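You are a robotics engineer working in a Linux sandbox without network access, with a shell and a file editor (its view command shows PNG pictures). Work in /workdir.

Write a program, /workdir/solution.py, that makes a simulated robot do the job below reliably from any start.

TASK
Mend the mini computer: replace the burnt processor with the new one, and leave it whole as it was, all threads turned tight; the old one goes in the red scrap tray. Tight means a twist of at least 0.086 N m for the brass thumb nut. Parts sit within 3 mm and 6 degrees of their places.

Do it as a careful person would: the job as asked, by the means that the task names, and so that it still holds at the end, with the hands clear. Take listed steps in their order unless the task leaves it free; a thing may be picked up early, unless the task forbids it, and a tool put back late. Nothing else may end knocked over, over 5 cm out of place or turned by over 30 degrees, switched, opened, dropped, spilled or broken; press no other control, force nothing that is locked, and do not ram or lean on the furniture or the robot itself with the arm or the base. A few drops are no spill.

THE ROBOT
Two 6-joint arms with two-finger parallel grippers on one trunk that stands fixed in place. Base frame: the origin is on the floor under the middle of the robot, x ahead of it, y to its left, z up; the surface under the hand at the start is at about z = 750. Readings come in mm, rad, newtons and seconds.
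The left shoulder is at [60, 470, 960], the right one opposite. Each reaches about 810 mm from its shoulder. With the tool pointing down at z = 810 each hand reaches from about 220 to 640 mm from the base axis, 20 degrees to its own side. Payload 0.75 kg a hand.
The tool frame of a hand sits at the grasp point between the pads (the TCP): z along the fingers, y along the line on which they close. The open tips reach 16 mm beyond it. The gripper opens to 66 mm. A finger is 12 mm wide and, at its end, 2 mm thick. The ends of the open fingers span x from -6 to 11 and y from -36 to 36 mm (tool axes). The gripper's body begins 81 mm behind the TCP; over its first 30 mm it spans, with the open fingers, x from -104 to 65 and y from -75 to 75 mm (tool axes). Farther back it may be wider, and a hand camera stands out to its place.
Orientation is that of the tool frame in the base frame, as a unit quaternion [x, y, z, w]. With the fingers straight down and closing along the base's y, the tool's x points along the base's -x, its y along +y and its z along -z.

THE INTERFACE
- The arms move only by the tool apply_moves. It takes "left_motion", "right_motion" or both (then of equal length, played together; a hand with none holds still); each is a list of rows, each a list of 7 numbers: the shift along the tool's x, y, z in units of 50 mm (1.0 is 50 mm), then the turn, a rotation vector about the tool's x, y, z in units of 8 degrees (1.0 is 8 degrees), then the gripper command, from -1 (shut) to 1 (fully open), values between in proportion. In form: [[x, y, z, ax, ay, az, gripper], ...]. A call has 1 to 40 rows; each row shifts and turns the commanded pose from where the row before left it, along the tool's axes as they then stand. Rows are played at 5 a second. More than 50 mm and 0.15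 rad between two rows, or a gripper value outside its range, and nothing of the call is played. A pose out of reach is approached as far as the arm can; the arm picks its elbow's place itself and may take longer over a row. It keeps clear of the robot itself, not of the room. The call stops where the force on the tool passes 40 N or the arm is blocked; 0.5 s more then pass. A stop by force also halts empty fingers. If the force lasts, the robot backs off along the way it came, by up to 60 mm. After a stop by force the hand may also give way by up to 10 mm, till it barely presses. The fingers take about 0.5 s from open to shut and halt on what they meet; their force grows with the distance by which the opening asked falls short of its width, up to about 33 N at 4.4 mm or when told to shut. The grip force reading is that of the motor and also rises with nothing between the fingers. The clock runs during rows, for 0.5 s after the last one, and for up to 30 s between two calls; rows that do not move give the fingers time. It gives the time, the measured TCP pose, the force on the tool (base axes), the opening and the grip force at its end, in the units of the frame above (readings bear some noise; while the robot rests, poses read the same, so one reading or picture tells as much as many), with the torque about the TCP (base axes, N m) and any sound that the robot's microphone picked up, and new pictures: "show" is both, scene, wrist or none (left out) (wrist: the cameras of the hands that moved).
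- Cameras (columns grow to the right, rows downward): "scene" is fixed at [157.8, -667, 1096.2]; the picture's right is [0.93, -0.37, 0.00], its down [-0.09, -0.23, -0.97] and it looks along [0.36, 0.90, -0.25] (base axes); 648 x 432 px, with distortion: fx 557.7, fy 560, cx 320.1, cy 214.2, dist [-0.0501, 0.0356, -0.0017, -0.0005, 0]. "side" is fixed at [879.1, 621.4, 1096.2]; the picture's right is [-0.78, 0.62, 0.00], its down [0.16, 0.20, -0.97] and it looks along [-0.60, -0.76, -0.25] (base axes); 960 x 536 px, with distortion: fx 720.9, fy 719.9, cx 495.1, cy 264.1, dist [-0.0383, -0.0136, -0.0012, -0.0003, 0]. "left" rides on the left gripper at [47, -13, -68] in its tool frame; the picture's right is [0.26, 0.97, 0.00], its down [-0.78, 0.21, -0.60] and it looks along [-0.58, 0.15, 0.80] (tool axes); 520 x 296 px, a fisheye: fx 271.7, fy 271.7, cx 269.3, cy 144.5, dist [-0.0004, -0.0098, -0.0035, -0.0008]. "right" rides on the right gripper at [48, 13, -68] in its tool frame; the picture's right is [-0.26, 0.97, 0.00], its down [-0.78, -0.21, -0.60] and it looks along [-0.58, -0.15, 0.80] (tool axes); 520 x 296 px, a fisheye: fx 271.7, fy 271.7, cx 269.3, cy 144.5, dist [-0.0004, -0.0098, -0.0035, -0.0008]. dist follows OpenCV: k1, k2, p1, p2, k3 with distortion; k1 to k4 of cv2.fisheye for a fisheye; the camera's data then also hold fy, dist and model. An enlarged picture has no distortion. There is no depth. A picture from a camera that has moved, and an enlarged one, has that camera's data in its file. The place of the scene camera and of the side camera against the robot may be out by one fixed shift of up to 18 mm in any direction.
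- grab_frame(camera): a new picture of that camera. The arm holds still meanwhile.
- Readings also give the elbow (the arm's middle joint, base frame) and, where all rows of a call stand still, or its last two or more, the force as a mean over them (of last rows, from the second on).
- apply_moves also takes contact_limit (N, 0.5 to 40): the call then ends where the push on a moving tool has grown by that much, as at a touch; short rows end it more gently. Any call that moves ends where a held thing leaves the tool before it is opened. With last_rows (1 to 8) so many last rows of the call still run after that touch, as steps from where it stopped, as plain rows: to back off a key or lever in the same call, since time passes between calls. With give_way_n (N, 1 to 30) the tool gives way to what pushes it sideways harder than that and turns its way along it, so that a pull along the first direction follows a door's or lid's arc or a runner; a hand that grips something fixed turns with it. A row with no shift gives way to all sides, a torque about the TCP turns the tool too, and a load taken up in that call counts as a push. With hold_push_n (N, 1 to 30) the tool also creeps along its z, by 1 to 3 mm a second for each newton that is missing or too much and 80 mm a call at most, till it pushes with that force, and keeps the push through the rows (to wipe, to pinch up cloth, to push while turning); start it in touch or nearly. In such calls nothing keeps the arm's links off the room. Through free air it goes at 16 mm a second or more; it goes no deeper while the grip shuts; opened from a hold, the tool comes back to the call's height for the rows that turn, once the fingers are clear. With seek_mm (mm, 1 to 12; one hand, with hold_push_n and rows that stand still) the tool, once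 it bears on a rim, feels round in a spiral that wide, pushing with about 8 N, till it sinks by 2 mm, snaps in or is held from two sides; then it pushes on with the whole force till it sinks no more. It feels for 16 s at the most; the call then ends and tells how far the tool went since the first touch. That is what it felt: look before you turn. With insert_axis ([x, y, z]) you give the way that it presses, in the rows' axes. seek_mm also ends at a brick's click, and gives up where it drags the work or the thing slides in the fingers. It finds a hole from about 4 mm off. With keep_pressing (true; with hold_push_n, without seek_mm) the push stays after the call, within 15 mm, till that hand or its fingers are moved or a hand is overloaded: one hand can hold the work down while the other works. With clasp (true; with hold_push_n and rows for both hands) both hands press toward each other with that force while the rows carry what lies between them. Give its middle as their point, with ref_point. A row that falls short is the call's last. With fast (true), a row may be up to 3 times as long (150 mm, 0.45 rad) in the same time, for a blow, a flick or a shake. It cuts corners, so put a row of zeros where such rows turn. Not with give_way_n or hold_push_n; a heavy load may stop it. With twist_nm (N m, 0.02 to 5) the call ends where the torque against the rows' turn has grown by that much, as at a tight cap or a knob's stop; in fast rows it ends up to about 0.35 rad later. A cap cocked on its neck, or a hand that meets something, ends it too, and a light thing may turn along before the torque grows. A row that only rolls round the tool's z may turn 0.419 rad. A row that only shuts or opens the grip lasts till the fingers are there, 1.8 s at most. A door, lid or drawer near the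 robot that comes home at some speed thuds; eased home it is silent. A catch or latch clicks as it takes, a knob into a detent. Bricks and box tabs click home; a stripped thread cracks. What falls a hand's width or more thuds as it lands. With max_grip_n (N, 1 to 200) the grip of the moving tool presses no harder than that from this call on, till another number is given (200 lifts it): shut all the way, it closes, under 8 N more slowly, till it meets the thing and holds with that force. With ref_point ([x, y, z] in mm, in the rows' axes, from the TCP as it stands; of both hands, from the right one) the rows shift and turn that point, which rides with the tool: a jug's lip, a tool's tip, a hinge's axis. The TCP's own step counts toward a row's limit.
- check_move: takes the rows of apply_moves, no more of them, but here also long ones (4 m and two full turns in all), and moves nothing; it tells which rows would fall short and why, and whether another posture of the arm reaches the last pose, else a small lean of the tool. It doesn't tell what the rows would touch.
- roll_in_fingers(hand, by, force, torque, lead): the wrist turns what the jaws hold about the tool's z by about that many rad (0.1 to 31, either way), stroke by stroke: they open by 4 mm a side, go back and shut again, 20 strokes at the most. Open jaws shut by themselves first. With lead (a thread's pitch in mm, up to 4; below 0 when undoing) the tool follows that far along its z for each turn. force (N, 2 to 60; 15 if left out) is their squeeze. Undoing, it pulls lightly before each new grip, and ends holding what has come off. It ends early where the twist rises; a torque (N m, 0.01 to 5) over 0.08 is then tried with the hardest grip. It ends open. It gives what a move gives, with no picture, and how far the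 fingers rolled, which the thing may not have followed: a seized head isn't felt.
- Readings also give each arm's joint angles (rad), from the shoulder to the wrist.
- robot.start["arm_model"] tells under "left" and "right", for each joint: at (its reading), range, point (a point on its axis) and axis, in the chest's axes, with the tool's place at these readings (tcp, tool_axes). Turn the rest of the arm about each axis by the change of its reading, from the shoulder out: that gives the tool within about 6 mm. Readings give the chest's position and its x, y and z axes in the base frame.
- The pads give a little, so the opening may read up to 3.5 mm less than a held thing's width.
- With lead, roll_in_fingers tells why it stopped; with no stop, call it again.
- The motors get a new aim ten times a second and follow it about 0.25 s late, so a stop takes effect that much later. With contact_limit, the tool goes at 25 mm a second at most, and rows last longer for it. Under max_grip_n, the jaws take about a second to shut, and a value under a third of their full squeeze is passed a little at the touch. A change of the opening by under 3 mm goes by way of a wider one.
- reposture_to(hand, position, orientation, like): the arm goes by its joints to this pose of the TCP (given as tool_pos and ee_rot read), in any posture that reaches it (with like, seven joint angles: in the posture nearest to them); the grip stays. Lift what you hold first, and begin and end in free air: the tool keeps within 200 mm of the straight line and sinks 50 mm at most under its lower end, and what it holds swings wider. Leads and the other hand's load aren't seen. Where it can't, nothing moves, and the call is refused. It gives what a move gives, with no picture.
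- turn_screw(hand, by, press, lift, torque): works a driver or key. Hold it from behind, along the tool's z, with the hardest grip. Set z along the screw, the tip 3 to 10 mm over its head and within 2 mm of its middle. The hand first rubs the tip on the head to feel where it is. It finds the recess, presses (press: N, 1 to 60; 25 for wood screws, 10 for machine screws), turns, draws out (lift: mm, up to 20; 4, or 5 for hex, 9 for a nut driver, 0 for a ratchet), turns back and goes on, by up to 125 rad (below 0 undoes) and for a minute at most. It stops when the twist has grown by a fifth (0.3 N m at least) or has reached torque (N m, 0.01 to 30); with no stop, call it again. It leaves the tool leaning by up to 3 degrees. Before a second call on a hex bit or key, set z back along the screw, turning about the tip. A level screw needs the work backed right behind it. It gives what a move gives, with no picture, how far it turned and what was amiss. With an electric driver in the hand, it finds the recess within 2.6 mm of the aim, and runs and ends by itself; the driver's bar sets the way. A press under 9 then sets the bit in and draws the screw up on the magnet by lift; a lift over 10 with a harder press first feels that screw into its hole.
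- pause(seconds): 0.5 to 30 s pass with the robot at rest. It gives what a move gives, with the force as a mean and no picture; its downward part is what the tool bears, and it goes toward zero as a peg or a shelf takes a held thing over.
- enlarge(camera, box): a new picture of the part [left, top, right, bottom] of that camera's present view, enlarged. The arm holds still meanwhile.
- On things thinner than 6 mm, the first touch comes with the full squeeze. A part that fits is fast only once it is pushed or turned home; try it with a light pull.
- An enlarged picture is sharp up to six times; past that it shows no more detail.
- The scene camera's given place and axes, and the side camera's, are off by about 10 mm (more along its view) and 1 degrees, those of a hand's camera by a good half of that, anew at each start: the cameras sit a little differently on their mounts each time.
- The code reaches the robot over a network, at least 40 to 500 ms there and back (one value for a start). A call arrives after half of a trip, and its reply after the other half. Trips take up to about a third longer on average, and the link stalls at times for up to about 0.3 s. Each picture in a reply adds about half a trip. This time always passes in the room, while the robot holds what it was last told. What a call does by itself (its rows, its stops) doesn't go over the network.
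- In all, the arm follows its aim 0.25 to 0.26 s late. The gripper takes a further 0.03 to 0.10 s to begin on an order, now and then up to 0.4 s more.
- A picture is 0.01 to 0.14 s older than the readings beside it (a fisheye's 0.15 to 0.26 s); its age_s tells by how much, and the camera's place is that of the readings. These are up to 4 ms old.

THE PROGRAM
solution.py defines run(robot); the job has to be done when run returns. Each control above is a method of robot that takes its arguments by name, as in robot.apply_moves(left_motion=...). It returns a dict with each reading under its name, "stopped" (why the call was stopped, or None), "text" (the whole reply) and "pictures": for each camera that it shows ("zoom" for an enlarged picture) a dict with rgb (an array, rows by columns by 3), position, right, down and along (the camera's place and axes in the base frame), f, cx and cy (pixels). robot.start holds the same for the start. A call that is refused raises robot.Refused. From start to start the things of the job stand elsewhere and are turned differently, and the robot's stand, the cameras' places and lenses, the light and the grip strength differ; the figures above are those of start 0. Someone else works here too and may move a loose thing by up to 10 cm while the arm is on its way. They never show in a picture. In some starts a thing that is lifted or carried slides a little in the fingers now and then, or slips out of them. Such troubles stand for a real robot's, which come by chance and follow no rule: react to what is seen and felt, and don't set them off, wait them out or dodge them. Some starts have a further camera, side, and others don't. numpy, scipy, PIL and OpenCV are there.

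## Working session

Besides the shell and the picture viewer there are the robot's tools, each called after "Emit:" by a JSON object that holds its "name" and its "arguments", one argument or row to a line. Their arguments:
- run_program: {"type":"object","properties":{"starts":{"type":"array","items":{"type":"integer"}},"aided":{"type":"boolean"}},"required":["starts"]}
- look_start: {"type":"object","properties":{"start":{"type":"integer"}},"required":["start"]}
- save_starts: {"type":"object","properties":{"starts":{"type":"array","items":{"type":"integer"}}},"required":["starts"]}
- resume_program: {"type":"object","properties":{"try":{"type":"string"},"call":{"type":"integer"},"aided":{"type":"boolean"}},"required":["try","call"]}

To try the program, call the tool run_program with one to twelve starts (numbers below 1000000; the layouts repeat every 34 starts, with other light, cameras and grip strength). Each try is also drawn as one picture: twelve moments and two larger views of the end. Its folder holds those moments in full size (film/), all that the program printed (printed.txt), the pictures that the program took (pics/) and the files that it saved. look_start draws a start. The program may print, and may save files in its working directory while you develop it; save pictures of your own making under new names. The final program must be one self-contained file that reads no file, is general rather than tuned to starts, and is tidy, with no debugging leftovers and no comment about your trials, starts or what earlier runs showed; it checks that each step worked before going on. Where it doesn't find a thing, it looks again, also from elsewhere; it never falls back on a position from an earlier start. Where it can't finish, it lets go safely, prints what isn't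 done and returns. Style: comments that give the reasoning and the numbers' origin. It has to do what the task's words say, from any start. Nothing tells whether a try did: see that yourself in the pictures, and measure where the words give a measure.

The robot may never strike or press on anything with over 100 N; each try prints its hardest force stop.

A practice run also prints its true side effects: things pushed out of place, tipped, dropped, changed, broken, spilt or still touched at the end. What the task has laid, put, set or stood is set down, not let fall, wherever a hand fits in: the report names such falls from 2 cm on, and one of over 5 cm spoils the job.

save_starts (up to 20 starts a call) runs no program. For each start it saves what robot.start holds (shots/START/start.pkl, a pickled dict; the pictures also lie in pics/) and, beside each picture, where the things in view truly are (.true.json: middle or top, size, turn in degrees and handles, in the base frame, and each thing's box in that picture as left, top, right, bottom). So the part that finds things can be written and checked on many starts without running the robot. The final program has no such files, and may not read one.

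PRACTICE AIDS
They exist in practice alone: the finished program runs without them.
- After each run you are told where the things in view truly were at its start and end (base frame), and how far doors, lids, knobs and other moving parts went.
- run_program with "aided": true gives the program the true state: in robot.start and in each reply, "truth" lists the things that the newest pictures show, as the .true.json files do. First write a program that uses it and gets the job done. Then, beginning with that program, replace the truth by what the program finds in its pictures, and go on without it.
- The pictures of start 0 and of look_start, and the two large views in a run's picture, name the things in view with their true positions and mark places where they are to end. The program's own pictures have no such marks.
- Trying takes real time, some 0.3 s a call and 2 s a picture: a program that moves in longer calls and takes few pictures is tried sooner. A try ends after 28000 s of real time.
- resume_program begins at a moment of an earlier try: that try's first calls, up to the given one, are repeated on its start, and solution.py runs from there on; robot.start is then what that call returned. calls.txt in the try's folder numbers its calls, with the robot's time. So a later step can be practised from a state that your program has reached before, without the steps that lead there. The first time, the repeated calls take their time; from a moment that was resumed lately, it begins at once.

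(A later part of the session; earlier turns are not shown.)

```bash
cd /workdir; sed -n '405,640p' runs/033_start207/log.txt | cut -c1-175
```

```text
  266 move [409.8 259.3 786.9]@-79 err [ 0.7 -0.6  1.2] [-0.4 -0.2 -0.3] F [-1.6, 0.3, -8.0]
  267 fit new processor 0.95/248  [-0.3 -1.1 -0.6] [-0.1 -0.2  0.1]  0.1s
  268 move [408.7 259.3 786.3]@-79 err [ 0.1  0.2 -0.7] [0.  0.  0.2] F [1.0, -0.4, 2.3]
  269 fit new processor 0.95/248  [0.5 1.2 0.6] [-0.2 -0.3 -0.2]  0.1s
  270 move [410.  259.1 778.2]@-79 err [-1.4 -0.2 -1.2] [ 0.   0.2 -0.3] F [-8.3, 5.0, 3.7]
  271 move [410.4 259.1 778.5]@-79 err [ 0.7 -1.3  0.4] [ 0.  -0.   0.1] F [-0.4, 0.9, -7.1]
  272 grip 0 -> 36.5 32.1 moved [1.3 1.1 1.2]
  273 move [412.4 259.  792.1]@-79 err [ 0.1 -0.2 -0.7] [-0.1 -0.  -0.1] F [0.3, 0.5, -7.7] gap 36.5
  274 fit new processor 0.85/213  [-0.9 -0.   0.3] [-0.  -0.1  0.1] hand [ -4.3  -0.  -17.3] [-0.   0.   0.1] 0.1s
 > 274 t528 insert L new processor
  ## 275 apply_moves {} ['stopped in row 13 (left hand): the held thing left the tool; the commanded pose is now the measured one']
  275 move [448.   84.3 804.6]@-143 err [ 2.1  7.5 33.7] [ 0.8 -0.1  2.4] F [14.8, -14.2, -4.8] gap 0.0
  TROUBLE the left arm was stopped: stopped in row 13 (left hand): the held thing left the tool; the commanded pose is now the measured one
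 PRINT Setback: the left arm was stopped: stopped in row 13 (left hand): the held thing left the tool; the commanded pose is now the measured one.
 > 275 t532 recover new processor
  277 grip 8.0 -> 7.9 0.2 moved [-0.2  0.2 -0.3]
  278 move [449.9  91.8 859. ]@-141 err [-0.9  1.1  3.9] [0. 0. 0.] F [1.3, -1.8, -7.3]
  > 278 t537 refind L computer
   279 move [405.  108.5 930. ]@-44 err [4.  4.4 2.7] [ 0.5 -0.6  1.1] F [14.5, -14.1, 1.0]
   280 grip 66.0 -> 66.3 0.0 moved [-1.1 -0.3 -0.6]
   281 fit computer 0.90/1318  [ 0.9 -0.1 -1. ] [-0.3 -0.2 -0.2] at [450.4  86.4 748.7]@-143 0.2s
  > 281 t543 refind L new processor
   > 281 t543 seek L new processor
    282 move [466.5 171.7 916.6]@-114 err [-0.5  0.   0.2] [-0.   0.   0.3] F [3.5, -1.8, 4.6]
    283 fit computer 0.89/1498  [-0.6  1.5  0.8] [0.3 0.2 0.1] at [451.7  85.6 749.6]@-143 0.2s
    284 move [421.2  99.6 932.8]@-44 err [ 0.6 -0.8  0.6] [ 0.1 -0.2  0. ] F [-6.3, 6.0, -0.5]
    285 fit computer 0.90/1241  [0.4 0.2 0.6] [-0.   0.1 -0. ] at [450.2  86.  749.4]@-143 0.2s
    286 move [393.7  44.5 916.6]@26 err [-1.   1.2 -1.8] [0.7 0.1 0. ] F [10.2, -13.4, -1.0]
    287 fit computer 0.92/1428  [0.1 0.9 0.6] [0.2 0.1 0. ] at [450.9  85.6 749.3]@-143 0.3s
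    > 287 t556 examine L new processor
     288 move [384.1  76.9 860.7]@33 err [0.1 0.9 3.1] [ 0.3 -0.5 -0.2] F [1.1, -3.1, 4.7]
     289 fit computer 0.89/1186  [-0.8  0.6  0.9] [0.2 0.  0.1] at [451.4  86.4 749.7]@-143 0.5s
     290 move [377.6 119.2 857.3]@-47 err [ 0.1 -0.9  0.9] [ 0.  -0.3  0.3] F [9.5, -11.1, -2.7]
     291 fit computer 0.86/1172  [0.2 1.6 0.7] [ 0.1  0.2 -0.1] at [451.2  85.  749.4]@-143 0.2s
     292 move [418.1 133.  860.7]@-127 err [-0.7  1.5 -0.7] [ 0.1 -0.  -0.1] F [-11.8, 8.8, 0.8]
     293 fit computer 0.86/852  [-1.   0.5  0.6] [0.1 0.5 0. ] at [451.5  86.6 749.4]@-143 0.2s
    < examine True
 > 293 t573 park L new processor
  > 293 t573 take L new processor
   > 293 t573 any_grip L new processor
   < any_grip ([ -0.  -23.   -7.7]@90,47.40,37.40)
   294 move [421.5  77.8 845.2]@-55 err [-0.5  0.4 -1.9] [0.  0.1 0.4] F [-14.4, 17.6, 0.6]
   295 fit computer 0.87/775  [ 0.1  0.1 -0.2] [-0.3  0.   0. ] at [450.4  86.2 748.6]@-143 0.2s
   295 fit new processor 0.82/184  [0.2 0.2 0.5] [-2.  -1.7 -0.2]  0.1s
   296 move [417.7  82.3 812.5]@-54 err [ 0.8 -1.7  0.2] [-0.5 -0.1 -0. ] F [2.9, -2.0, 4.1]
   297 move [417.7  82.3 812.5]@-54 err [-0.5  1.2  0.2] [0.4 0.2 0.1] F [8.0, -8.8, -3.3]
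   298 fit computer 0.90/608  [-0.6  0.8  0.8] [-0.1  0.1 -0. ] at [451.3  86.  749.4]@-143 0.2s
   298 fit new processor 0.85/182  [-0.  -0.   0.1] [-0.2 -0.6 -0.1]  0.1s
   299 move [416.3  86.5 795.3]@-54 err [0.6 0.2 0.2] [ 0.1 -0.  -0.2] F [15.6, -16.8, -3.8]
   300 grip 0 -> 36.4 32.1 moved [0.5 0.  1.1]
   301 move [422.3  75.5 839.9]@-54 err [ 0.8 -1.  -1. ] [-0.2  0.2 -0.1] F [-17.1, 18.7, 0.8] gap 36.4
   302 fit new processor 0.74/160  [-0.1  0.3 -0.8] [ 0.1  1.2 -0.5] hand [-14.6  -0.3 -20.4] [170.    0.7  59. ] 0.1s
  > 302 t593 set_down L new processor parking
   > 302 t593 parking L new processor
   < parking [416.  476.  749.4]@121
   303 move [409.7 486.9 816.9]@-59 err [-0.5 -3.7  0.9] [-1.4  0.   0.2] F [6.7, 4.0, -9.3] gap 36.3
   304 fit new processor 0.85/165  [-2.3 -0.  -1.6] [-0.5 -1.5  0.7] hand [-17.4   0.  -20.6] [170.6  -1.3  56.6] 0.1s
   305 move [410.4 485.8 798.3]@-59 err [ 4.5 -0.5 -0.1] [-0.4 -0.5  0.3] F [-3.4, -0.2, 4.3] gap 36.3
   > 306 t606 let_go L new processor None
    307 grip 48 -> 48.1 0.1 moved [-1.8 -0.3 -2.1]
    308 move [403.5 498.5 801.4]@-59 err [ 2.1 -2.7  5.1] [-1.4 -0.8  0.2] F [5.6, 3.4, -10.4]
    309 fit new processor 0.47/185 BAD [0.7 2.2 2.4] [-0.5 -1.5  0. ]  0.1s
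    309 fit new processor 0.46/131 BAD [-2.3  0.9 -7.2] [  8.6 -16.9   4.5]  0.4s
    > 309 t609 refind L new processor
     310 move [399.2 465.1 852.1]@1 err [ 5.4 -0.1  6.3] [-0.9 -1.7 -0.3] F [0.8, 0.5, -7.0]
     311 grip 66.0 -> 65.9 0.0 moved [ 0.3 -0.2  0.3]
     312 fit new processor 0.39/265 BAD [-0.8 -1.  -3.2] [4.  0.1 1.4]  0.1s
     312 fit new processor 0.40/274 BAD [ 3.5  7.5 -1.5] [  1.1  -5.  -15.1]  0.4s
     313 move [408.  455.1 852.1]@35 err [ 0.4 -0.  -1.1] [ 0.2 -0.   0.1] F [-9.9, 1.2, 0.5]
     314 fit new processor 0.39/225 BAD [ 0.  -1.5  5.5] [ 2.3 -0.7 -3.3]  0.1s
     314 fit new processor 0.61/248  [ -1.3   5.1 -10.8] [-6.4 34.9  6.8]  0.4s
  > 314 t620 take L new processor
   > 314 t620 any_grip L new processor
   < any_grip ([ 4.  -0.  15.7]@180,47.40,37.40)
   315 move [416.1 450.7 823.7]@-62 err [ 1.6 -1.   0. ] [-0.4  0.4 -2.3] F [-10.4, 3.2, 1.8]
   316 fit new processor 0.66/248  [ 2.4 -2.8 -2.7] [ 1.4 -4.4  0.6]  0.1s
   317 move [415.7 468.4 794.5]@-60 err [ 1.6  1.4 -0.1] [-0.3 -0.3 -0.6] F [-8.7, 2.3, 2.8]
   318 move [415.7 468.4 794.5]@-60 err [-3.  -5.7 -1.9] [-1.4  0.1  1.1] F [-9.3, 2.7, 3.4]
   319 move [415.7 468.4 794.5]@-60 err [ 0.8  1.  -0.5] [-0.4 -0.1  0.2] F [-10.3, 2.3, 2.3]
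   320 fit new processor 0.61/248  [-1.8 -0.3 -1.8] [ 1.6  2.9 -0.5]  0.1s
   321 move [413.5 478.9 777. ]@-59 err [ 2.2 -2.7 -1.2] [-0.8 -0.4 -0.4] F [2.2, -1.2, 4.6]
   322 move [412.8 479.7 777.4]@-59 err [ 0.9 -0.5 -1.2] [-0.2  0.1 -0.3] F [8.8, -3.0, -7.2]
   323 grip 0 -> 0.1 23.2 moved [-0.8  0.2 -0.3]
   TROUBLE the fingers didn't close on the new processor
  TROUBLE the fingers didn't close on the new processor
 PRINT Setback: the fingers didn't close on the new processor.
 > 323 t637 recover new processor
  325 grip 8.1 -> 8.0 0.1 moved [0.1 0.4 1. ]
  326 move [415.9 470.7 794.5]@-60 err [ 0.4 -2.6 -2. ] [-0.5  0.4 -0.3] F [-1.0, -0.2, -8.6]
  > 326 t642 refind L computer
   327 move [405.1 107.7 929.6]@-44 err [ 1.1  1.5 -1.7] [ 1.  -0.5  0.3] F [-11.1, 11.7, -2.7]
   328 grip 66.0 -> 66.1 0.0 moved [ 0.3 -0.4 -0.1]
   329 fit computer 0.92/1321  [0.3 0.  0.3] [-0.1 -0.  -0.1] at [451.1  85.8 749.7]@-143 0.3s
  > 329 t646 refind L new processor
   > 329 t646 seek L new processor
    330 move [363.6 550.1 916.6]@-67 err [0.5 1.  0. ] [-0.9 -0.1  0.7] F [10.0, 4.6, -0.8]
    331 fit computer 0.76/1359  [-0.8  1.5 -1.2] [ 0.1 -0.2 -0.1] at [452.7  85.1 748.5]@-143 0.1s
    332 move [384.7 467.6 932.8]@3 err [-2.2  3.4 -0.5] [0.1 0.4 0. ] F [-5.6, 1.1, -0.4]
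    333 fit computer 0.00/0 BAD [0. 0. 0.] [0. 0. 0.] at [451.1  85.8 749.7]@-143 0.0s
    334 move [405.7 409.8 916.6]@73 err [ 3.2 -0.   5.1] [-0.1 -1.3  0.1] F [13.1, -3.0, -0.5]
    335 fit computer 0.00/0 BAD [0. 0. 0.] [0. 0. 0.] at [451.1  85.8 749.7]@-143 0.0s
    > 335 t659 examine L new processor
     336 move [414.5 457.1 831. ]@83 err [-0.5 -0.4  0. ] [-0.3 -0.   0.1] F [2.6, 0.0, 4.7]
     337 fit computer 0.00/0 BAD [0. 0. 0.] [0. 0. 0.] at [451.1  85.8 749.7]@-143 0.0s
     338 move [377.9 479.3 831. ]@3 err [-1.1 -2.   0.7] [-0.6  0.3 -0.2] F [10.3, 0.2, -4.4]
     339 fit computer 0.00/0 BAD [0. 0. 0.] [0. 0. 0.] at [451.1  85.8 749.7]@-143 0.0s
     340 move [393.4 519.2 831. ]@-77 err [-2.9 -0.5 -2.7] [-0.4  0.8 -0. ] F [-9.2, -2.1, 0.5]
     341 fit computer 0.75/1390  [-0.5  1.8 -0.8] [ 0.2 -0.2  0.1] at [452.6  84.6 748.8]@-143 0.2s
    < examine True
 342 move [409.  483.6 819.7]@3 err [ 0.4 -1.8  0.1] [ 0.1 -0.2 -0.7] F [-10.0, 0.1, 1.7]
 343 fit new processor 0.86/248  [-0.1  0.3 -0.1] [ 0.2 -0.2 -0.2]  0.1s
 > 343 t683 marked_corner View new processor
 < marked_corner 3
 > 343 t683 take L new processor
  344 move [412.4 491.8 792.6]@31 err [ 0.7 -1.6  0.2] [-0.4 -0.2 -0. ] F [1.9, 1.7, 4.3]
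  345 fit new processor 0.83/248  [-0.1 -0.3  0.1] [-0.2 -0.1 -0.2]  0.1s
  346 move [412.4 491.5 774.7]@30 err [ 0.1 -1.   0.5] [-0.2 -0.1  0.3] F [1.9, 0.5, 4.7]
  347 fit new processor 0.79/248  [0.6 0.2 0.1] [-0.4 -0.2 -0. ]  0.1s
  ## 350 apply_moves {} ['stopped in row 1 (left hand): the force on the tool passed its limit at 40 N (the readings are from after the stop); the commanded pose is now the me
  350 grip 0 -> 36.5 32.0 moved [-2.4  5.6 -0.2]
  351 move [410.9 496.  777.2]@31 err [ 0.5  0.  -9.2] [-0.1  0.7 -0.3] F [-0.9, 0.0, -8.4] gap 36.5
  352 fit new processor 0.82/211  [1.1 0.1 0. ] [ 0.  -0.4  0.1] hand [ -2.2   0.1 -14.8] [ 0.  -0.4  0.1] 0.1s
 > 352 t696 insert L new processor
  353 move [449.3  84.4 801.9]@-143 err [  0.4   2.1 -10.6] [ 2.3 -1.5 -0.1] F [2.0, -3.3, 9.2] gap 36.5
  354 fit computer 0.40/459 BAD [ 9.1  2.  -1.8] [-0.1  0.5  0.6] at [445.   78.7 747.8]@-143 0.2s
  354 fit computer 0.83/457  [ 8.5 11.4 -0.4] [ 0.   0.2 -6.4] at [451.1  71.6 749.2]@-150 0.9s
  354 fit new processor 0.77/211  [-0.1  0.   0.1] [-0.   5.5  0.4] hand [ -2.3   0.  -14.6] [-0.   5.   0.4] SEAT [ -9.4 -14.2   6.6] tilt 7.9 yaw 6.6 0.1s
  355 move [450.2  71.  791.5]@-150 err [ 0.5  1.7 -4.2] [-0.   0.1  0.5] F [-14.8, 12.6, 2.7] gap 36.5
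  356 move [450.2  71.  791.5]@-150 err [ 0.8  1.4 -1.3] [0.1 0.2 0.2] F [-6.1, 6.1, -4.2] gap 36.5
  357 move [450.2  71.  791.5]@-150 err [ 1.7 -2.   0.3] [-0.3 -0.6 -0.2] F [-4.8, 4.7, -2.3] gap 36.5
  358 move [450.2  71.  791.5]@-150 err [-1.9  2.2 -3.6] [0.5 0.4 0.2] F [7.7, -9.0, -3.6] gap 36.5
  359 move [450.2  71.  791.5]@-150 err [ 1.9 -1.7  1.2] [-0.4 -0.2  0.2] F [-5.3, 4.0, -1.8] gap 36.5
  360 move [450.2  71.  791.5]@-150 err [-0.   1.2 -1.1] [ 0.2  0.1 -0.2] F [8.4, -7.1, -3.8] gap 36.5
  361 move [450.2  71.  791.5]@-150 err [ 4.  -2.6  2.9] [-0.7 -0.7 -0.1] F [12.8, -11.9, -2.4] gap 36.5
  362 fit computer 0.87/474  [0.2 0.3 0.6] [ 0.   0.1 -0.1] at [451.1  71.2 749.8]@-150 0.4s
  362 fit new processor 0.69/211  [-0.1  0.   0. ] [ 0.3  0.2 -0.1] hand [ -2.4   0.  -14.6] [ 0.2  5.2 -0.1] SEAT [-2.4  4.2  8.8] tilt 1.2 yaw -0.5 0.1s
  363 move [450.1  70.6 792.1]@-150 err [-2.3  3.1 -4. ] [ 0.7  0.6 -0. ] F [-8.8, 8.5, 1.0] gap 36.5
  364 move [450.1  70.6 792.1]@-150 err [-0.6  1.  -2.6] [0.2 0.3 0. ] F [-1.6, 2.2, -3.3] gap 36.5
  365 move [450.1  70.6 792.1]@-150 err [ 0.1  0.4 -3.5] [-0.   0.1  0.1] F [5.6, -5.2, -4.5] gap 36.5
  366 move [450.1  70.6 792.1]@-150 err [-0.7  1.1 -2.4] [0.2 0.3 0.1] F [1.1, -2.0, -5.8] gap 36.5
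  367 move [450.1  70.6 792.1]@-150 err [-1.2  0.8 -2.1] [ 0.2  0.3 -0.2] F [3.2, -2.6, -5.8] gap 36.5
  368 move [450.1  70.6 792.1]@-150 err [ 0.1 -0.9  0.1] [ 0.  -0.2 -0.1] F [-2.1, 2.3, -5.3] gap 36.5
  369 move [450.1  70.6 792.1]@-150 err [-0.4 -1.4 -1.3] [-0.2 -0.2 -0.1] F [14.9, -15.6, -4.9] gap 36.5
  370 fit computer 0.86/463  [ 0.4  0.1 -0.1] [0.  0.1 0.1] at [450.9  70.9 749.7]@-150 0.4s
  370 fit new processor 0.69/210  [-0. -0.  0.] [0.1 0.2 0.1] hand [ -2.4  -0.  -14.5] [0.1 5.4 0.1] SEAT [0.7 0.9 5.4] tilt 0.3 yaw -0.0 0.1s
  371 move [449.9  70.3 791.9]@-150 err [-1.5  1.3 -0.5] [ 0.4  0.3 -0. ] F [-0.1, -0.4, -5.6] gap 36.5
  372 move [449.9  70.3 791.9]@-150 err [ 0.7 -0.7 -0. ] [-0.1 -0.3  0. ] F [4.3, -4.7, -4.4] gap 36.5
  373 move [449.9  70.3 791.9]@-150 err [-0.2  0.3  0.1] [ 0.1  0.1 -0.1] F [-2.8, 2.3, -6.1] gap 36.5
  374 fit computer 0.86/475  [-0.2 -0.4 -0.3] [-0.   0.1 -0. ] at [450.8  71.4 749.4]@-150 0.4s
  374 fit new processor 0.74/210  [-0.1 -0.   0.1] [ 0.3 -0.2  0.1] hand [ -2.5  -0.  -14.4] [0.3 5.2 0.1] SEAT [0.1 0.  7. ] tilt 0.3 yaw -0.0 0.1s
  375 move [449.8  70.7 783.5]@-150 err [ 2.  -1.8  3.6] [-0.7 -0.4  0.2] F [-4.0, 3.9, 4.3] gap 36.5
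  376 fit computer 0.83/455  [ 0.1 -0.2 -0.3] [-0.   0.1  0. ] at [450.6  71.5 749. ]@-150 0.4s
  376 fit new processor 0.71/211  [ 0.3  0.  -0.1] [-0.2  0.1  0.1] hand [ -2.2   0.  -14.6] [-0.2  5.2  0.1] SEAT [-0.6  3.   2.4] tilt 0.3 yaw 0.2 0.1s
  377 move [451.8  68.8 795.1]@-149 err [-0.6  0.4 -3.4] [0.4 0.5 0.1] F [4.5, -3.3, -6.6] gap 36.5
  378 move [449.8  71.1 791.2]@-150 err [ 0.4 -0.1 -1.7] [ 0.  -0.3 -0. ] F [18.6, -18.2, -5.3] gap 36.5
  379 fit computer 0.84/466  [-0.6 -0.3  0.3] [-0.1  0.1  0. ] at [451.   72.1 749.4]@-150 0.5s
  379 fit new processor 0.71/210  [-0.3 -0.   0.1] [ 0.   0.  -0.1] hand [ -2.5  -0.  -14.4] [-0.   5.2 -0.1] SEAT [-0.1  0.5  4.6] tilt 0.5 yaw -0.2 0.1s
  380 move [449.9  71.3 783.4]@-149 err [ 0.  -0.2  3.9] [-0.2 -0.2 -0.2] F [-13.6, 12.4, 4.6] gap 36.5
  381 fit computer 0.83/465  [-0.   0.5  0.3] [ 0.   0.2 -0. ] at [451.2  71.6 749.7]@-150 0.4s
  381 fit new processor 0.71/210  [ 0.1 -0.  -0. ] [-0.2  0.6 -0. ] hand [ -2.4  -0.  -14.4] [-0.2  5.8 -0. ] SEAT [ 0.1 -0.2  2.1] tilt 0.6 yaw -0.1 0.1s
  382 move [450.   71.1 795.3]@-150 err [-0.1 -0.6  0.6] [0.1 0.3 0.2] F [13.8, -12.6, -5.3] gap 36.5
  383 move [450.3  71.1 791.7]@-150 err [ 0.2 -0.8  0.2] [-0.1 -0.4 -0.1] F [-3.0, 2.0, 1.2] gap 36.5
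  384 fit computer 0.85/471  [ 0.6  0.2 -0.2] [ 0.   0.2 -0. ] at [450.8  71.2 749.4]@-150 0.4s
  384 fit new processor 0.70/210  [-0.1 -0.  -0. ] [ 0.1 -0.6  0. ] hand [ -2.5  -0.  -14.4] [0.1 5.2 0. ] SEAT [-0.5  0.6  6.9] tilt 0.7 yaw -0.0 0.1s
  385 move [449.7  70.5 783.5]@-150 err [ 0.5 -0.1  3.3] [-0.4 -0.1  0.1] F [-8.6, 8.5, 5.0] gap 36.5
  386 fit computer 0.84/468  [-0.3 -0.4 -0.3] [-0.   0.2  0. ] at [450.9  71.7 749.1]@-150 0.6s
  386 fit new processor 0.71/210  [ 0.2 -0.  -0.1] [-0.3  0.6  0. ] hand [ -2.3  -0.  -14.5] [-0.3  5.7  0. ] SEAT [0.1 0.7 2. ] tilt 0.5 yaw 0.1 0.1s
  387 move [450.2  70.4 794.8]@-150 err [ 0.  -1.1  0.1] [-0.  -0.4 -0.1] F [12.7, -11.7, -7.6] gap 36.5
  388 move [450.   71.2 791.3]@-150 err [ 1.2 -0.1  3.3] [-0.3 -0.  -0.1] F [-13.7, 13.4, 2.1] gap 36.5
  389 move [450.   71.2 791.3]@-150 err [ 0.5 -0.9  1.6] [-0.3 -0.1 -0. ] F [3.9, -3.2, 2.9] gap 36.5
  390 move [450.   71.2 791.3]@-150 err [ 0.1 -0.3  1.2] [ 0.1 -0.2  0. ] F [3.2, -2.6, 1.9] gap 36.5
  391 fit computer 0.86/477  [-0.1  0.1  0.3] [-0.1  0.1  0. ] at [451.1  71.7 749.4]@-150 0.4s
  391 fit new processor 0.74/210  [-0.2 -0.   0.1] [ 0.2 -0.6  0. ] hand [ -2.5  -0.  -14.5] [0.2 5.1 0. ] SEAT [-0.   0.2  7.5] tilt 0.7 yaw 0.0 0.1s
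  392 move [450.   70.9 783.5]@-150 err [ 0.6 -0.5  3.9] [-0.3 -0.  -0. ] F [-5.2, 6.7, 5.7] gap 36.5
  393 fit computer 0.83/470  [0.3 0.3 0.4] [ 0.   0.2 -0.1] at [451.   71.2 749.8]@-150 0.4s
  393 fit new processor 0.73/211  [ 0.2 -0.  -0. ] [-0.4  0.3 -0. ] hand [ -2.3  -0.  -14.5] [-0.4  5.5  0. ] SEAT [-0.4  0.5  2. ] tilt 0.5 yaw 0.1 0.1s
  394 move [450.6  70.4 795.4]@-150 err [-1.3  0.7 -2.7] [ 0.5  0.  -0.2] F [8.2, -9.0, -6.6] gap 36.5
  395 move [450.   70.8 791.9]@-150 err [-0.8 -0.5 -1.1] [ 0.   0.1 -0.3] F [18.4, -18.2, -5.6] gap 36.5
  396 move [450.   70.8 791.9]@-150 err [0.2 0.1 0.3] [-0.2 -0.1 -0. ] F [17.9, -17.9, -6.1] gap 36.5
  397 fit computer 0.85/471  [-0.2 -0.4 -0. ] [-0.   0.1  0. ] at [451.   71.6 749.8]@-150 0.4s
  397 fit new processor 0.70/210  [-0.2 -0.   0.1] [ 0.1 -0.2  0. ] hand [ -2.5  -0.  -14.4] [ 0.1  5.2 -0. ] SEAT [-0.3  0.5  6.8] tilt 0.8 yaw -0.0 0.1s
  398 move [449.9  70.9 783.8]@-150 err [-0.6  0.8  3.3] [0.  0.1 0.1] F [-13.5, 13.6, 5.5] gap 36.5
  399 fit computer 0.85/462  [ 0.1  0.  -0.3] [-0.   0.2 -0.1] at [450.9  71.5 749.5]@-150 0.4s
  399 fit new processor 0.71/210  [ 0.2  0.  -0.1] [-0.2  0.8  0. ] hand [ -2.3   0.  -14.5] [-0.2  6.   0.1] SEAT [ 0.2 -1.   2. ] tilt 0.8 yaw 0.2 0.1s
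  400 move [449.3  71.7 795.1]@-150 err [-2.   1.3 -0.9] [0.4 0.3 0.1] F [1.2, -0.9, -7.3] gap 36.5
  401 move [450.1  71.1 791.6]@-150 err [0.6 0.5 1.8] [ 0.1 -0.4  0.1] F [-11.0, 10.3, 2.9] gap 36.5
  402 fit computer 0.86/486  [-0.  -0.1 -0.3] [-0.1  0.2  0.1] at [450.8  71.6 749.1]@-150 0.4s
  402 fit new processor 0.72/210  [-0.2 -0.   0.1] [ 0.2 -0.8  0. ] hand [ -2.5  -0.  -14.4] [ 0.2  5.2 -0. ] SEAT [-1.1 -0.1  8.7] tilt 0.7 yaw -0.0 0.1s
  403 move [449.8  70.9 791.2]@-150 err [-0.6 -0.5 -0.1] [-0.1  0.3  0.1] F [-13.1, 12.4, 2.2] gap 36.5
  404 fit computer 0.86/476  [-0.1  0.3  0.4] [0.  0.2 0.1] at [451.1  71.4 749.5]@-150 0.4s
  404 fit new processor 0.75/210  [-0. -0. -0.] [0.1 0.  0. ] hand [ -2.5  -0.  -14.4] [0.1 5.2 0. ] SEAT [ 1.  -0.2  6.1] tilt 0.4 yaw 0.0 0.1s
  405 move [450.   70.8 783.6]@-150 err [ 0.8 -1.8  3.8] [-0.4 -0.2 -0. ] F [4.2, -3.7, 6.3] gap 36.5
  406 fit computer 0.85/455  [ 0.1 -0.4 -0.1] [-0.1  0.1  0. ] at [450.8  71.7 749.4]@-150 0.5s
  406 fit new processor 0.70/210  [ 0.2  0.  -0.1] [-0.1  0.3  0.1] hand [ -2.3   0.  -14.6] [-0.1  5.5  0.1] SEAT [0.4 2.5 2.3] tilt 0.5 yaw 0.0 0.1s
  407 move [450.8  69.  795.4]@-150 err [-0.7  0.3 -3. ] [0.4 0.  0. ] F [5.9, -4.8, -7.5] gap 36.5
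  408 move [450.   71.2 791.6]@-150 err [ 1.3  0.  -0.5] [-0.2 -0.2  0. ] F [18.7, -17.7, -6.2] gap 36.5
  409 move [450.   71.2 791.6]@-150 err [ 0.2 -0.7  0.1] [-0.2 -0.1  0. ] F [9.7, -9.6, -7.7] gap 36.5
  410 fit computer 0.85/470  [0.5 0.1 0.1] [-0.1  0.1 -0.1] at [450.5  71.5 749.5]@-150 0.4s
  410 fit new processor 0.71/210  [-0.1 -0.   0.1] [ 0.1 -0.6  0.1] hand [ -2.4  -0.  -14.5] [0.1 5.  0. ] SEAT [-0.4  0.7  6.6] tilt 0.8 yaw 0.1 0.1s
  411 move [449.4  70.8 783.6]@-150 err [ 0.7 -1.4  3.1] [-0.3 -0.1  0. ] F [-14.2, 15.1, 3.8] gap 36.5
  412 fit computer 0.85/464  [-0.6  0.4 -0.3] [0.  0.1 0.1] at [451.2  71.4 749.2]@-150 0.4s
  412 fit new processor 0.69/210  [ 0.1 -0.  -0. ] [-0.4  0.7  0. ] hand [ -2.3  -0.  -14.5] [-0.4  5.6  0. ] SEAT [0.8 1.2 1.9] tilt 0.7 yaw -0.1 0.1s
  413 move [450.1  69.4 794.8]@-150 err [ 0.1 -0.7 -1. ] [ 0.2 -0.1 -0.1] F [7.9, -6.9, -7.0] gap 36.5
  414 move [450.3  71.  791.3]@-150 err [-0.2 -1.1  0.9] [ 0.2 -0.2 -0.2] F [18.6, -18.3, -5.1] gap 36.5
  415 move [450.3  71.  791.3]@-150 err [ 0.2 -0.7  1.5] [ 0.  -0.2 -0.2] F [14.1, -13.2, -5.6] gap 36.5
  416 fit computer 0.85/477  [ 0.7 -0.   0.5] [ 0.   0.1 -0. ] at [450.6  71.1 749.7]@-150 0.4s
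  416 fit new processor 0.73/210  [-0.2 -0.   0.1] [ 0.3 -0.6 -0. ] hand [ -2.5  -0.  -14.4] [ 0.3  5.  -0. ] SEAT [-0.7  0.8  7.5] tilt 0.9 yaw -0.2 0.1s
  417 move [449.5  70.4 791.8]@-150 err [-0.7  0.9  1.3] [-0.   0.4 -0.1] F [-14.9, 13.6, 1.4] gap 36.5
  418 move [449.5  70.4 791.8]@-150 err [ 2.  -0.8  0.9] [-0.4 -0.3 -0. ] F [4.0, -4.5, 2.1] gap 36.5
  419 move [449.5  70.4 791.8]@-150 err [-1.2  0.6  0.4] [ 0.2  0.4 -0.1] F [-7.3, 6.6, 2.8] gap 36.5
  420 move [449.5  70.4 791.8]@-150 err [-0.3 -0.2  0.1] [-0.1  0.1 -0. ] F [1.2, -1.5, 2.0] gap 36.5
  421 fit computer 0.85/476  [-0.2  0.1  0.4] [ 0.   0.1 -0. ] at [450.8  71.1 750.1]@-150 0.4s
  421 fit new processor 0.74/210  [-0. -0. -0.] [ 0.2 -0.1 -0. ] hand [ -2.5  -0.  -14.5] [ 0.2  4.9 -0. ] SEAT [ 0.6 -0.1  6.2] tilt 0.2 yaw 0.0 0.1s
  422 move [449.7  70.4 784.2]@-150 err [-0.2 -0.4  2.6] [-0.1  0.1  0.1] F [-5.0, 5.8, 5.6] gap 36.5
  423 fit computer 0.85/467  [ 0.1 -0.4 -0.9] [-0.1  0.1  0. ] at [450.5  71.4 749.2]@-150 0.5s
  423 fit new processor 0.72/211  [ 0.2 -0.  -0. ] [-0.4  0.6 -0. ] hand [ -2.3  -0.  -14.5] [-0.4  5.6  0. ] SEAT [0.5 0.7 1.9] tilt 0.7 yaw 0.1 0.1s
  424 move [449.5  70.  794.8]@-150 err [-1.   1.1 -3. ] [0.6 0.1 0.1] F [2.1, -2.6, -7.4] gap 36.5
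  TROUBLE the new processor doesn't go onto its seat
 PRINT Setback: the new processor doesn't go onto its seat.
 > 424 t803 recover new processor
  426 move [448.9  70.8 812.6]@-149 err [-0.6  0.3 -0.5] [ 0.   0.1 -0. ] F [2.1, -1.0, -8.0] gap 36.5
  427 fit new processor 0.74/212  [-0.4 -0.   0.3] [-0.  -0.5 -0.1] hand [ -2.7  -0.  -14.2] [-0.   5.1 -0.1] SEAT [ 0.5 -1.1 27.6] tilt 0.6 yaw 0.0 0.1s
  > 427 t806 set_down L new processor parking
   > 427 t806 parking L new processor
   < parking [336.  308.  749.4]@-31
   428 move [337.2 307.3 789.8]@-30 err [ 5.8 -2.4  7.7] [-0.4 -1.1  0.3] F [7.7, -4.7, -6.4] gap 36.5
   429 fit new processor 0.82/211  [ 0.2  0.  -0.2] [-0.1  0.  -0.1] hand [ -2.6   0.  -14.4] [-0.1  5.1 -0.1] 0.1s
   430 move [337.1 307.3 768.9]@-30 err [-2.2  1.2 -2.8] [0.2 0.2 0.6] F [0.1, -1.1, 7.6] gap 36.5
   ## 432 apply_moves {} ['stopped in row 4 (left hand): the force on the tool passed its limit at 40 N (the readings are from after the stop); the commanded pose is now the m
   > 432 t818 let_go L new processor None
    433 grip 48 -> 48.3 0.0 moved [1.  0.1 0.1]
    434 move [336.9 308.5 786.1]@-31 err [-1.6 -1.1  0.4] [-0.4  0.   0.2] F [4.0, -3.2, -7.9]
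    435 fit new processor 0.87/248  [ 0.8 -0.3  0.2] [ 0.1 -0.4  0.3]  0.1s
  > 435 t821 refind L computer
   436 move [404.7  94.  929.5]@-46 err [-0.8  0.3 -3.9] [0.4 0.4 0.7] F [-10.7, 13.2, -1.4]
   437 grip 66.0 -> 66.1 0.0 moved [ 0.7  0.7 -1. ]
```

```bash
cd /workdir; sed -n '338,410p' runs/033_start213/log.txt | cut -c1-175; for s in 204 205 206 207 208 209 210 211 212 214 215; do echo == $s; awk '/=== step 8/{f=1} f&&/grip 0/{print p2; print p; print; getline; print; getline; print; exit} {p2=p; p=$0}' runs/033_start$s/log.txt | cut -c1-170; done
```

```text
 > 233 t341 marked_corner View burnt processor
 < marked_corner 0
< attempt True
=== step 8 take out the burnt processor call 233 t 341.3
> 233 t341 attempt take_out burnt processor
 > 233 t341 park L burnt processor
  > 233 t341 take L burnt processor
   234 move [318.3 116.8 811.7]@-91 err [ 0.7  0.1 -0.6] [-0.2 -0.3 -0.2] F [-0.6, 2.3, 3.3]
   235 fit computer 0.92/596  [0.2 1.3 0.7] [ 0.   0.1 -0. ] at [319.6 119.5 749.6]@-91 0.4s
   235 fit burnt processor 0.88/232  [-0.1 -0.2  0.8] [-0.2 -0.2 -0. ]  SEAT [-0.1 -0.2  0.2] tilt 0.3 yaw 0.2 0.1s
   236 move [319.4 116.9 795.2]@-91 err [ 0.7 -0.9  1.2] [-0.1 -0.4 -0.1] F [1.4, -3.0, 5.0]
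   237 fit computer 0.91/547  [ 0.4 -0.9  0.1] [-0.  -0.  -0.1] at [318.7 119.1 749.8]@-91 0.5s
   237 fit burnt processor 0.86/209  [ 0.  0. -0.] [-0.2 -0.5 -0.2]  SEAT [-0.1 -0.2  0.2] tilt 0.5 yaw 0.0 0.1s
   238 move [318.6 116.6 795.3]@-91 err [1.6 0.2 0. ] [ 0.1 -0.1  0.1] F [-0.8, 0.4, 4.1]
   239 move [318.6 116.6 795.3]@-91 err [ 0.6 -1.3  1.8] [-0.4  0.2 -0.2] F [8.6, -11.6, -4.8]
   240 move [318.6 116.6 795.3]@-91 err [1.6 0.9 0.8] [ 0.  -0.3 -0.1] F [2.6, -2.1, 3.3]
   241 move [318.6 116.6 795.3]@-91 err [ 0.   0.3 -0.5] [ 0.  -0.1  0.1] F [-5.7, 9.0, 0.9]
   242 fit computer 0.91/556  [-0.3  0.2 -0.1] [-0.   0.1  0.1] at [319.  119.5 749.7]@-91 0.5s
   242 fit burnt processor 0.84/235  [-0.1  0.   0.1] [-0.6 -0.5 -0.2]  SEAT [-0.1 -0.2  0.2] tilt 0.8 yaw -0.1 0.1s
   244 grip 0 -> 39.1 32.8 moved [ 0.4 -0.3 -0.4]
   TROUBLE the fingers didn't close on the burnt processor
  TROUBLE the fingers didn't close on the burnt processor
 PRINT Setback: the fingers didn't close on the burnt processor.
 > 244 t359 recover burnt processor
  246 grip 47.1 -> 47.1 0.1 moved [ 0.5  0.1 -0.2]
  247 move [321. 116. 806.]@-91 err [-0.2  1.1  1.1] [-0.1  0.1  0.1] F [2.4, -2.5, -8.3]
  > 247 t362 refind L computer
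   248 move [271.9 141.4 928. ]@-54 err [-1.5  0.2  2. ] [ 0.1 -0.  -0.1] F [6.9, -10.9, -0.3]
   249 grip 66.0 -> 66.1 0.2 moved [-1.1  0.3 -0.4]
   250 fit computer 0.88/1640  [ 0.2 -0.8  0.1] [-0.3  0.  -0. ] at [318.1 119.3 749.7]@-91 0.2s
  > 250 t365 refind L burnt processor
   251 move [296.3 127.2 860.7]@-54 err [ 1.   1.6 -0.7] [0.1 0.3 0.2] F [1.8, -1.7, 4.9]
   252 fit computer 0.92/1050  [-0.4  1.  -0. ] [-0.1  0.   0. ] at [319.1 119.7 749.7]@-91 0.5s
   252 fit burnt processor 0.85/238  [-0.   0.4  0.1] [0.2 0.7 0.7]  SEAT [-0.2  0.2  0.4] tilt 0.7 yaw 0.5 0.0s
 > 252 t367 park L burnt processor
  > 252 t367 take L burnt processor
   253 move [319.3 116.5 813.4]@-91 err [-0.9  1.7  0.5] [0.4 0.1 0.2] F [0.9, -0.6, 4.5]
   254 fit computer 0.92/609  [ 0.1 -0.6 -0. ] [-0.   0.2 -0.1] at [318.5 119.6 749.7]@-91 0.5s
   254 fit burnt processor 0.86/216  [ 0.1  0.1 -0.2] [-0.2 -0.4 -0.5]  SEAT [-0.1  0.3  0.1] tilt 0.5 yaw -0.0 0.1s
   255 move [318.9 116.9 795.2]@-91 err [-1.4  1.5 -1.1] [0.1 0.1 0.1] F [2.0, -2.4, 5.5]
   256 move [318.9 116.9 795.2]@-91 err [-0.4 -0.3 -0.3] [-0.1  0.1  0.1] F [-7.6, 10.2, 2.5]
   257 fit computer 0.91/543  [-0.3  0.  -0.4] [-0.1  0.2  0.1] at [318.6 119.8 749.3]@-91 0.5s
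   257 fit burnt processor 0.84/216  [0. 0. 0.] [-0.5 -0.6 -0.2]  SEAT [-0.   0.4  0.2] tilt 0.8 yaw -0.2 0.1s
   259 grip 0 -> 38.7 33.3 moved [0.6 0.2 0. ]
   TROUBLE the fingers didn't close on the burnt processor
  TROUBLE the fingers didn't close on the burnt processor
 PRINT Setback: the fingers didn't close on the burnt processor.
 > 259 t381 recover burnt processor
  261 grip 46.7 -> 46.9 0.0 moved [ 0.  2. -4.]
  262 move [320.7 117.5 802.5]@-91 err [-0.7 -2.5 -0. ] [-0.2  0.2 -0.2] F [-0.4, 0.3, -6.9]
  > 262 t385 refind L computer
   263 move [271.6 141.8 927.6]@-54 err [-0.3 -1.8  0.2] [ 0.1  0.  -0.3] F [6.9, -10.8, -1.5]
   264 grip 66.0 -> 66.0 0.1 moved [-1.1  0.3  0.3]
   265 fit computer 0.89/1634  [ 0.5 -0.4  0.5] [-0.2 -0.  -0.1] at [318.1 119.3 749.8]@-91 0.2s
  > 265 t388 refind L burnt processor
   266 move [296.8 127.1 860.8]@-54 err [-0.4  0.9 -1.7] [-0.1 -0.1  0.1] F [1.6, -2.6, 4.2]
   267 fit computer 0.92/1034  [0.1 0.8 0.4] [-0.1 -0.1  0.1] at [318.9 119.2 750.2]@-91 0.5s
   267 fit burnt processor 0.86/232  [-0.1 -0.1  0.2] [0.2 0.7 0.9]  SEAT [-0.1  0.2  0.3] tilt 0.7 yaw 0.7 0.0s
 > 267 t390 park L burnt processor
  > 267 t390 take L burnt processor
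   268 move [319.1 116.1 813.9]@-91 err [ 0.1  0.4 -1.8] [-0.1 -0.2  0.1] F [1.6, -2.9, 5.1]
   269 fit computer 0.92/597  [-0.3 -0.1 -0.4] [0.  0.1 0.1] at [318.8 119.5 749.8]@-91 0.6s
   269 fit burnt processor 0.86/216  [ 0.1  0.1 -0.1] [-0.2 -0.4 -0.7]  SEAT [-0.1  0.3  0.2] tilt 0.4 yaw -0.0 0.1s
   270 move [319.1 116.9 795.4]@-91 err [ 0.7 -0.4 -0.9] [ 0.  -0.2  0.1] F [1.6, -1.2, 3.4]
   271 fit computer 0.92/542  [-0.2 -0.9 -0.9] [-0.1  0.1 -0.1] at [317.9 119.8 748.9]@-91 0.5s
   271 fit burnt processor 0.86/201  [ 0.1  0.  -0.1] [-0.3 -0.6 -0.1]  SEAT [0.1 0.4 0. ] tilt 0.7 yaw -0.1 0.1s
   272 move [318.4 117.1 794.3]@-91 err [1.1 0.5 0.1] [ 0.1 -0.  -0.1] F [6.0, -9.2, -6.6]
   273 move [318.4 117.1 794.3]@-91 err [ 1.2 -0.3  1.4] [-0.3 -0.1  0.3] F [9.1, -11.2, -5.6]
   274 move [318.4 117.1 794.3]@-91 err [-1.4 -1.3  1.2] [-0.2 -0.  -0.2] F [-0.5, -0.8, 3.1]
   275 move [318.4 117.1 794.3]@-91 err [-0.7  0.2  0.3] [-0.   0.2 -0.2] F [-5.1, 6.2, 3.3]
   276 fit computer 0.91/551  [-0.3  0.5  0.8] [-0.1  0.2  0.1] at [318.4 120.  749.7]@-91 0.5s
   276 fit burnt processor 0.84/223  [-0.1 -0.   0.2] [-0.7 -0.6 -0.2]  SEAT [-0.1  0.3  0.2] tilt 0.9 yaw -0.3 0.1s
   278 grip 0 -> 36.2 32.7 moved [-0.2 -0.2 -0.6]
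== 204
   255 fit computer 0.92/461  [-0.2  0.2  0.9] [ 0.1  0.1 -0.1] at [412.1 116.1 750.5]@-79 0.2s
   255 fit burnt processor 0.88/210  [-0.   0.   0.2] [ 0.1 -0.5 -0. ]  SEAT [ 0.  -0.1 -0.1] tilt 0.5 yaw -0.1 0.1s
   257 grip 0 -> 36.5 32.8 moved [ 0.8 -0.8 -0.5]
   258 move [413.  113.7 796.9]@-79 err [ 2.1 -1.7  1.4] [ 0.  -0.1 -0.1] F [1.5, -1.5, -8.3] gap 36.5
   259 fit burnt processor 0.78/212  [ 1.2  0.1 -0. ] [ 0.  -1.2  0.2] hand [ -1.3   0.1 -16. ] [ 0.  -1.6  0.2] SEAT [ 3.2  2.4 10.9] tilt 1.6 yaw -0.0 0.1s
== 205
   291 fit computer 0.88/530  [-0.2  0.5  0.7] [-0.2  0.1 -0. ] at [388.   23.6 750.1]@-149 0.2s
   291 fit burnt processor 0.80/248  [ 0.3 -0.1  0.6] [-0.5  0.2 -0.1]  SEAT [ 0.1 -0.1  0.4] tilt 0.6 yaw 0.5 0.1s
   294 grip 0 -> 36.5 32.9 moved [0.9 0.7 0.6]
   295 move [390.9  23.7 796.1]@31 err [-0.7  0.3 -1.4] [0.2 0.3 0.2] F [1.5, -2.5, -8.2] gap 36.5
   296 fit burnt processor 0.76/212  [-0.6 -0.1 -0.2] [-0.5  0.2  0.1] hand [ -2.1   0.1 -15.3] [   0.4    0.7 -179.9] SEAT [-0.1  0.5  8.3] tilt 1.0 yaw 0.6 0.1s
== 206
   245 fit computer 0.91/582  [0.2 0.9 0.9] [-0.   0.1 -0. ] at [409.1  58.7 750.2]@-137 0.5s
   245 fit burnt processor 0.84/248  [-0.  -0.1  0.1] [ 0.  -0.4 -0. ]  SEAT [-0.1 -0.2  0.3] tilt 0.4 yaw 0.0 0.1s
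   247 grip 0 -> 36.5 30.3 moved [-1.   0.6 -0.5]
   248 move [406.9  56.7 795.5]@-137 err [-1.5  1.7 -5.7] [ 0.6  0.5 -0. ] F [1.9, -1.5, -8.6] gap 36.5
   249 fit burnt processor 0.79/210  [ 0.2 -0.  -1. ] [-0.2 -0.6 -0.1] hand [ -2.9  -0.  -15.6] [-0.2 -0.6 -0.1] SEAT [ 0.  -2.5  3. ] tilt 1.4 yaw -0.0 0.1s
== 207
   248 fit computer 0.87/551  [-1.  -1.2 -0.5] [-0.2 -0.2  0.2] at [451.2  86.9 749.7]@-143 0.4s
   248 fit burnt processor 0.79/248  [ 0.3 -0.1  0.6] [-0.2  0.4 -0. ]  SEAT [-0.2 -0.3  0.3] tilt 0.5 yaw 0.2 0.1s
   250 grip 0 -> 36.3 31.8 moved [-0.4 -0.1 -1.1]
   251 move [452.2  87.1 795. ]@37 err [ 0.6  1.2 -2.1] [ 0.2  0.1 -0. ] F [0.0, -0.8, -8.7] gap 36.2
   252 fit burnt processor 0.76/211  [ 1.  -0.  -0.9] [ 0.1 -0.1 -0.2] hand [ -1.6   0.  -15.5] [ -0.4   0.1 179.8] SEAT [-0.5 -0.3  6.8] tilt 0.5 yaw -0.1 0.1s
== 208
   232 fit computer 0.93/508  [-0.2 -0.2 -0.8] [-0.1  0.2  0. ] at [425.2 154.4 749.3]@-79 0.2s
   232 fit burnt processor 0.88/227  [0.1 0.  0. ] [-0.2 -0.8 -0.2]  SEAT [ 0.5 -0.2 -0. ] tilt 0.8 yaw 0.0 0.1s
   234 grip 0 -> 36.3 32.5 moved [ 0.5 -0.4 -0. ]
   235 move [426.6 151.4 796.3]@-78 err [ 0.  -0.1 -0.4] [ 0.2  0.2 -0. ] F [0.0, 0.1, -7.8] gap 36.3
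   236 fit burnt processor 0.75/214  [-0.1 -0.   0.6] [0.2 0.1 0.3] hand [ -2.9  -0.  -16. ] [ 0.2 -0.   0.3] SEAT [0.3 0.4 9.6] tilt 0.5 yaw 0.3 0.1s
== 209
   248 fit computer 0.90/488  [ 0.1  0.  -0.4] [ 0.   0.1 -0.1] at [438.1 177.4 750.3]@-98 0.2s
   248 fit burnt processor 0.87/232  [-0.   0.1  0.1] [-0.3 -0.2 -0. ]  SEAT [-0.3 -0.1  0.1] tilt 0.3 yaw 0.1 0.1s
   250 grip 0 -> 36.2 30.1 moved [0.1 0.1 0. ]
   251 move [438.1 174.8 796.3]@-98 err [ 0.1 -0.5  0.1] [-0.3 -0.3 -0.3] F [4.7, -3.9, -7.7] gap 36.2
   252 fit burnt processor 0.78/212  [-0.1 -0.  -0.3] [-0.1 -0.4 -0.1] hand [ -3.   -0.  -15.7] [-0.1 -0.  -0.1] SEAT [0.2 0.6 9.4] tilt 0.8 yaw -0.0 0.1s
== 210
   232 fit computer 0.86/498  [ 0.6 -0.5 -0.5] [-0.2  0.1  0. ] at [432.7  93.1 749.8]@-106 0.4s
   232 fit burnt processor 0.82/248  [0. 0. 0.] [-0.3 -0.4 -0. ]  SEAT [ 0.2 -0.1  0.3] tilt 0.5 yaw 0.2 0.1s
   234 grip 0 -> 36.4 33.3 moved [ 0.1 -0.1 -0. ]
   235 move [432.   89.9 796.9]@-105 err [-1.4  1.4 -4.1] [ 0.5  0.5 -0. ] F [1.1, -1.2, -7.9] gap 36.4
   236 fit burnt processor 0.73/211  [ 0.4 -0.   0.8] [ 0.  -0.3  0. ] hand [ -2.6  -0.  -15.6] [ 0.  -0.6  0. ] SEAT [-0.5 -1.9  6.5] tilt 0.9 yaw 0.1 0.1s
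== 211
   251 fit computer 0.91/555  [ 0.9 -0.4  0.3] [ 0.   0.2 -0. ] at [451.4  96.  750. ]@-112 0.5s
   251 fit burnt processor 0.84/248  [-0.  0.  0.] [-0.3 -0.3 -0. ]  SEAT [-0.2 -0.3  0.5] tilt 0.4 yaw -0.1 0.1s
   253 grip 0 -> 36.3 31.3 moved [ 1.1 -0.   0. ]
   254 move [450.7  93.2 796.1]@-112 err [ 0.1 -0.1 -0.5] [ 0.2 -0.2 -0.3] F [-0.5, 0.1, -6.3] gap 36.4
   255 fit burnt processor 0.75/208  [-1.  -0.  -0.4] [ 0.  -0.8 -0.1] hand [ -4.1  -0.  -15.5] [ 0.  -0.5 -0.1] SEAT [-1.3  0.5  9.1] tilt 0.8 yaw -0.5 0.1s
== 212
   311 fit computer 0.89/603  [-0.7 -0.4 -0.3] [-0.1  0.2 -0. ] at [392.4  80.1 750.4]@-92 0.5s
   311 fit burnt processor 0.84/232  [ 0.1 -0.  -0. ] [-0.3 -0.6 -0. ]  SEAT [0.1 0.1 0.3] tilt 0.7 yaw 0.2 0.1s
   313 grip 0 -> 36.1 33.2 moved [ 1.4 -0.8  0.5]
   314 move [393.2  76.9 797.6]@-92 err [-0.2  1.8 -1.3] [ 0.2  0.2 -0. ] F [-0.1, 0.1, -7.8] gap 36.1
   315 fit burnt processor 0.73/207  [0.6 0.  0.6] [-0.  -1.1 -0.1] hand [ -2.5   0.  -15.8] [-0.  -1.2 -0.1] SEAT [-1.2  0.4  9.2] tilt 1.6 yaw -0.0 0.1s
== 214
   242 fit computer 0.91/490  [-0.1 -0.1 -0.1] [-0.2 -0.1  0. ] at [309.9  18.2 750.3]@-95 0.5s
   242 fit burnt processor 0.84/224  [ 0.   0.1 -0.1] [-0.5 -0.6 -0.3]  SEAT [ 0.  -0.2  0.1] tilt 0.8 yaw -0.1 0.1s
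   244 grip 0 -> 36.3 33.6 moved [-0. -0.  0.]
   245 move [310.3  14.2 797.6]@-94 err [ 0.1 -0.3 -0.9] [-0.1 -0.  -0.1] F [1.3, -2.9, -6.2] gap 36.3
   246 fit burnt processor 0.75/212  [1.  0.1 0.7] [ 0.4 -0.4  0.1] hand [ -3.3   0.1 -15.9] [ 0.4 -0.2  0.1] SEAT [1.3 0.7 9.4] tilt 1.1 yaw 0.0 0.1s
== 215
   237 fit computer 0.91/527  [ 0.2 -0.2 -0.4] [-0.1  0.1 -0.1] at [404.3  78.9 750. ]@-96 0.4s
   237 fit burnt processor 0.88/200  [-0.   0.   0.2] [-0.4 -0.8 -0.3]  SEAT [ 0.1  0.1 -0.2] tilt 0.9 yaw 0.1 0.1s
   239 grip 0 -> 36.3 31.9 moved [-0.9 -1.4  0.5]
   240 move [404.8  74.7 797.3]@-96 err [-0.4  0.5 -1.4] [0.1 0.1 0.2] F [2.5, -3.7, -7.5] gap 36.3
   241 fit burnt processor 0.78/209  [1.  0.1 0.8] [ 0.  -0.2  0.3] hand [ -3.2   0.1 -16.2] [ 0.  -0.1  0.3] SEAT [0.6 0.5 8.7] tilt 1.0 yaw 0.4 0.1s
```

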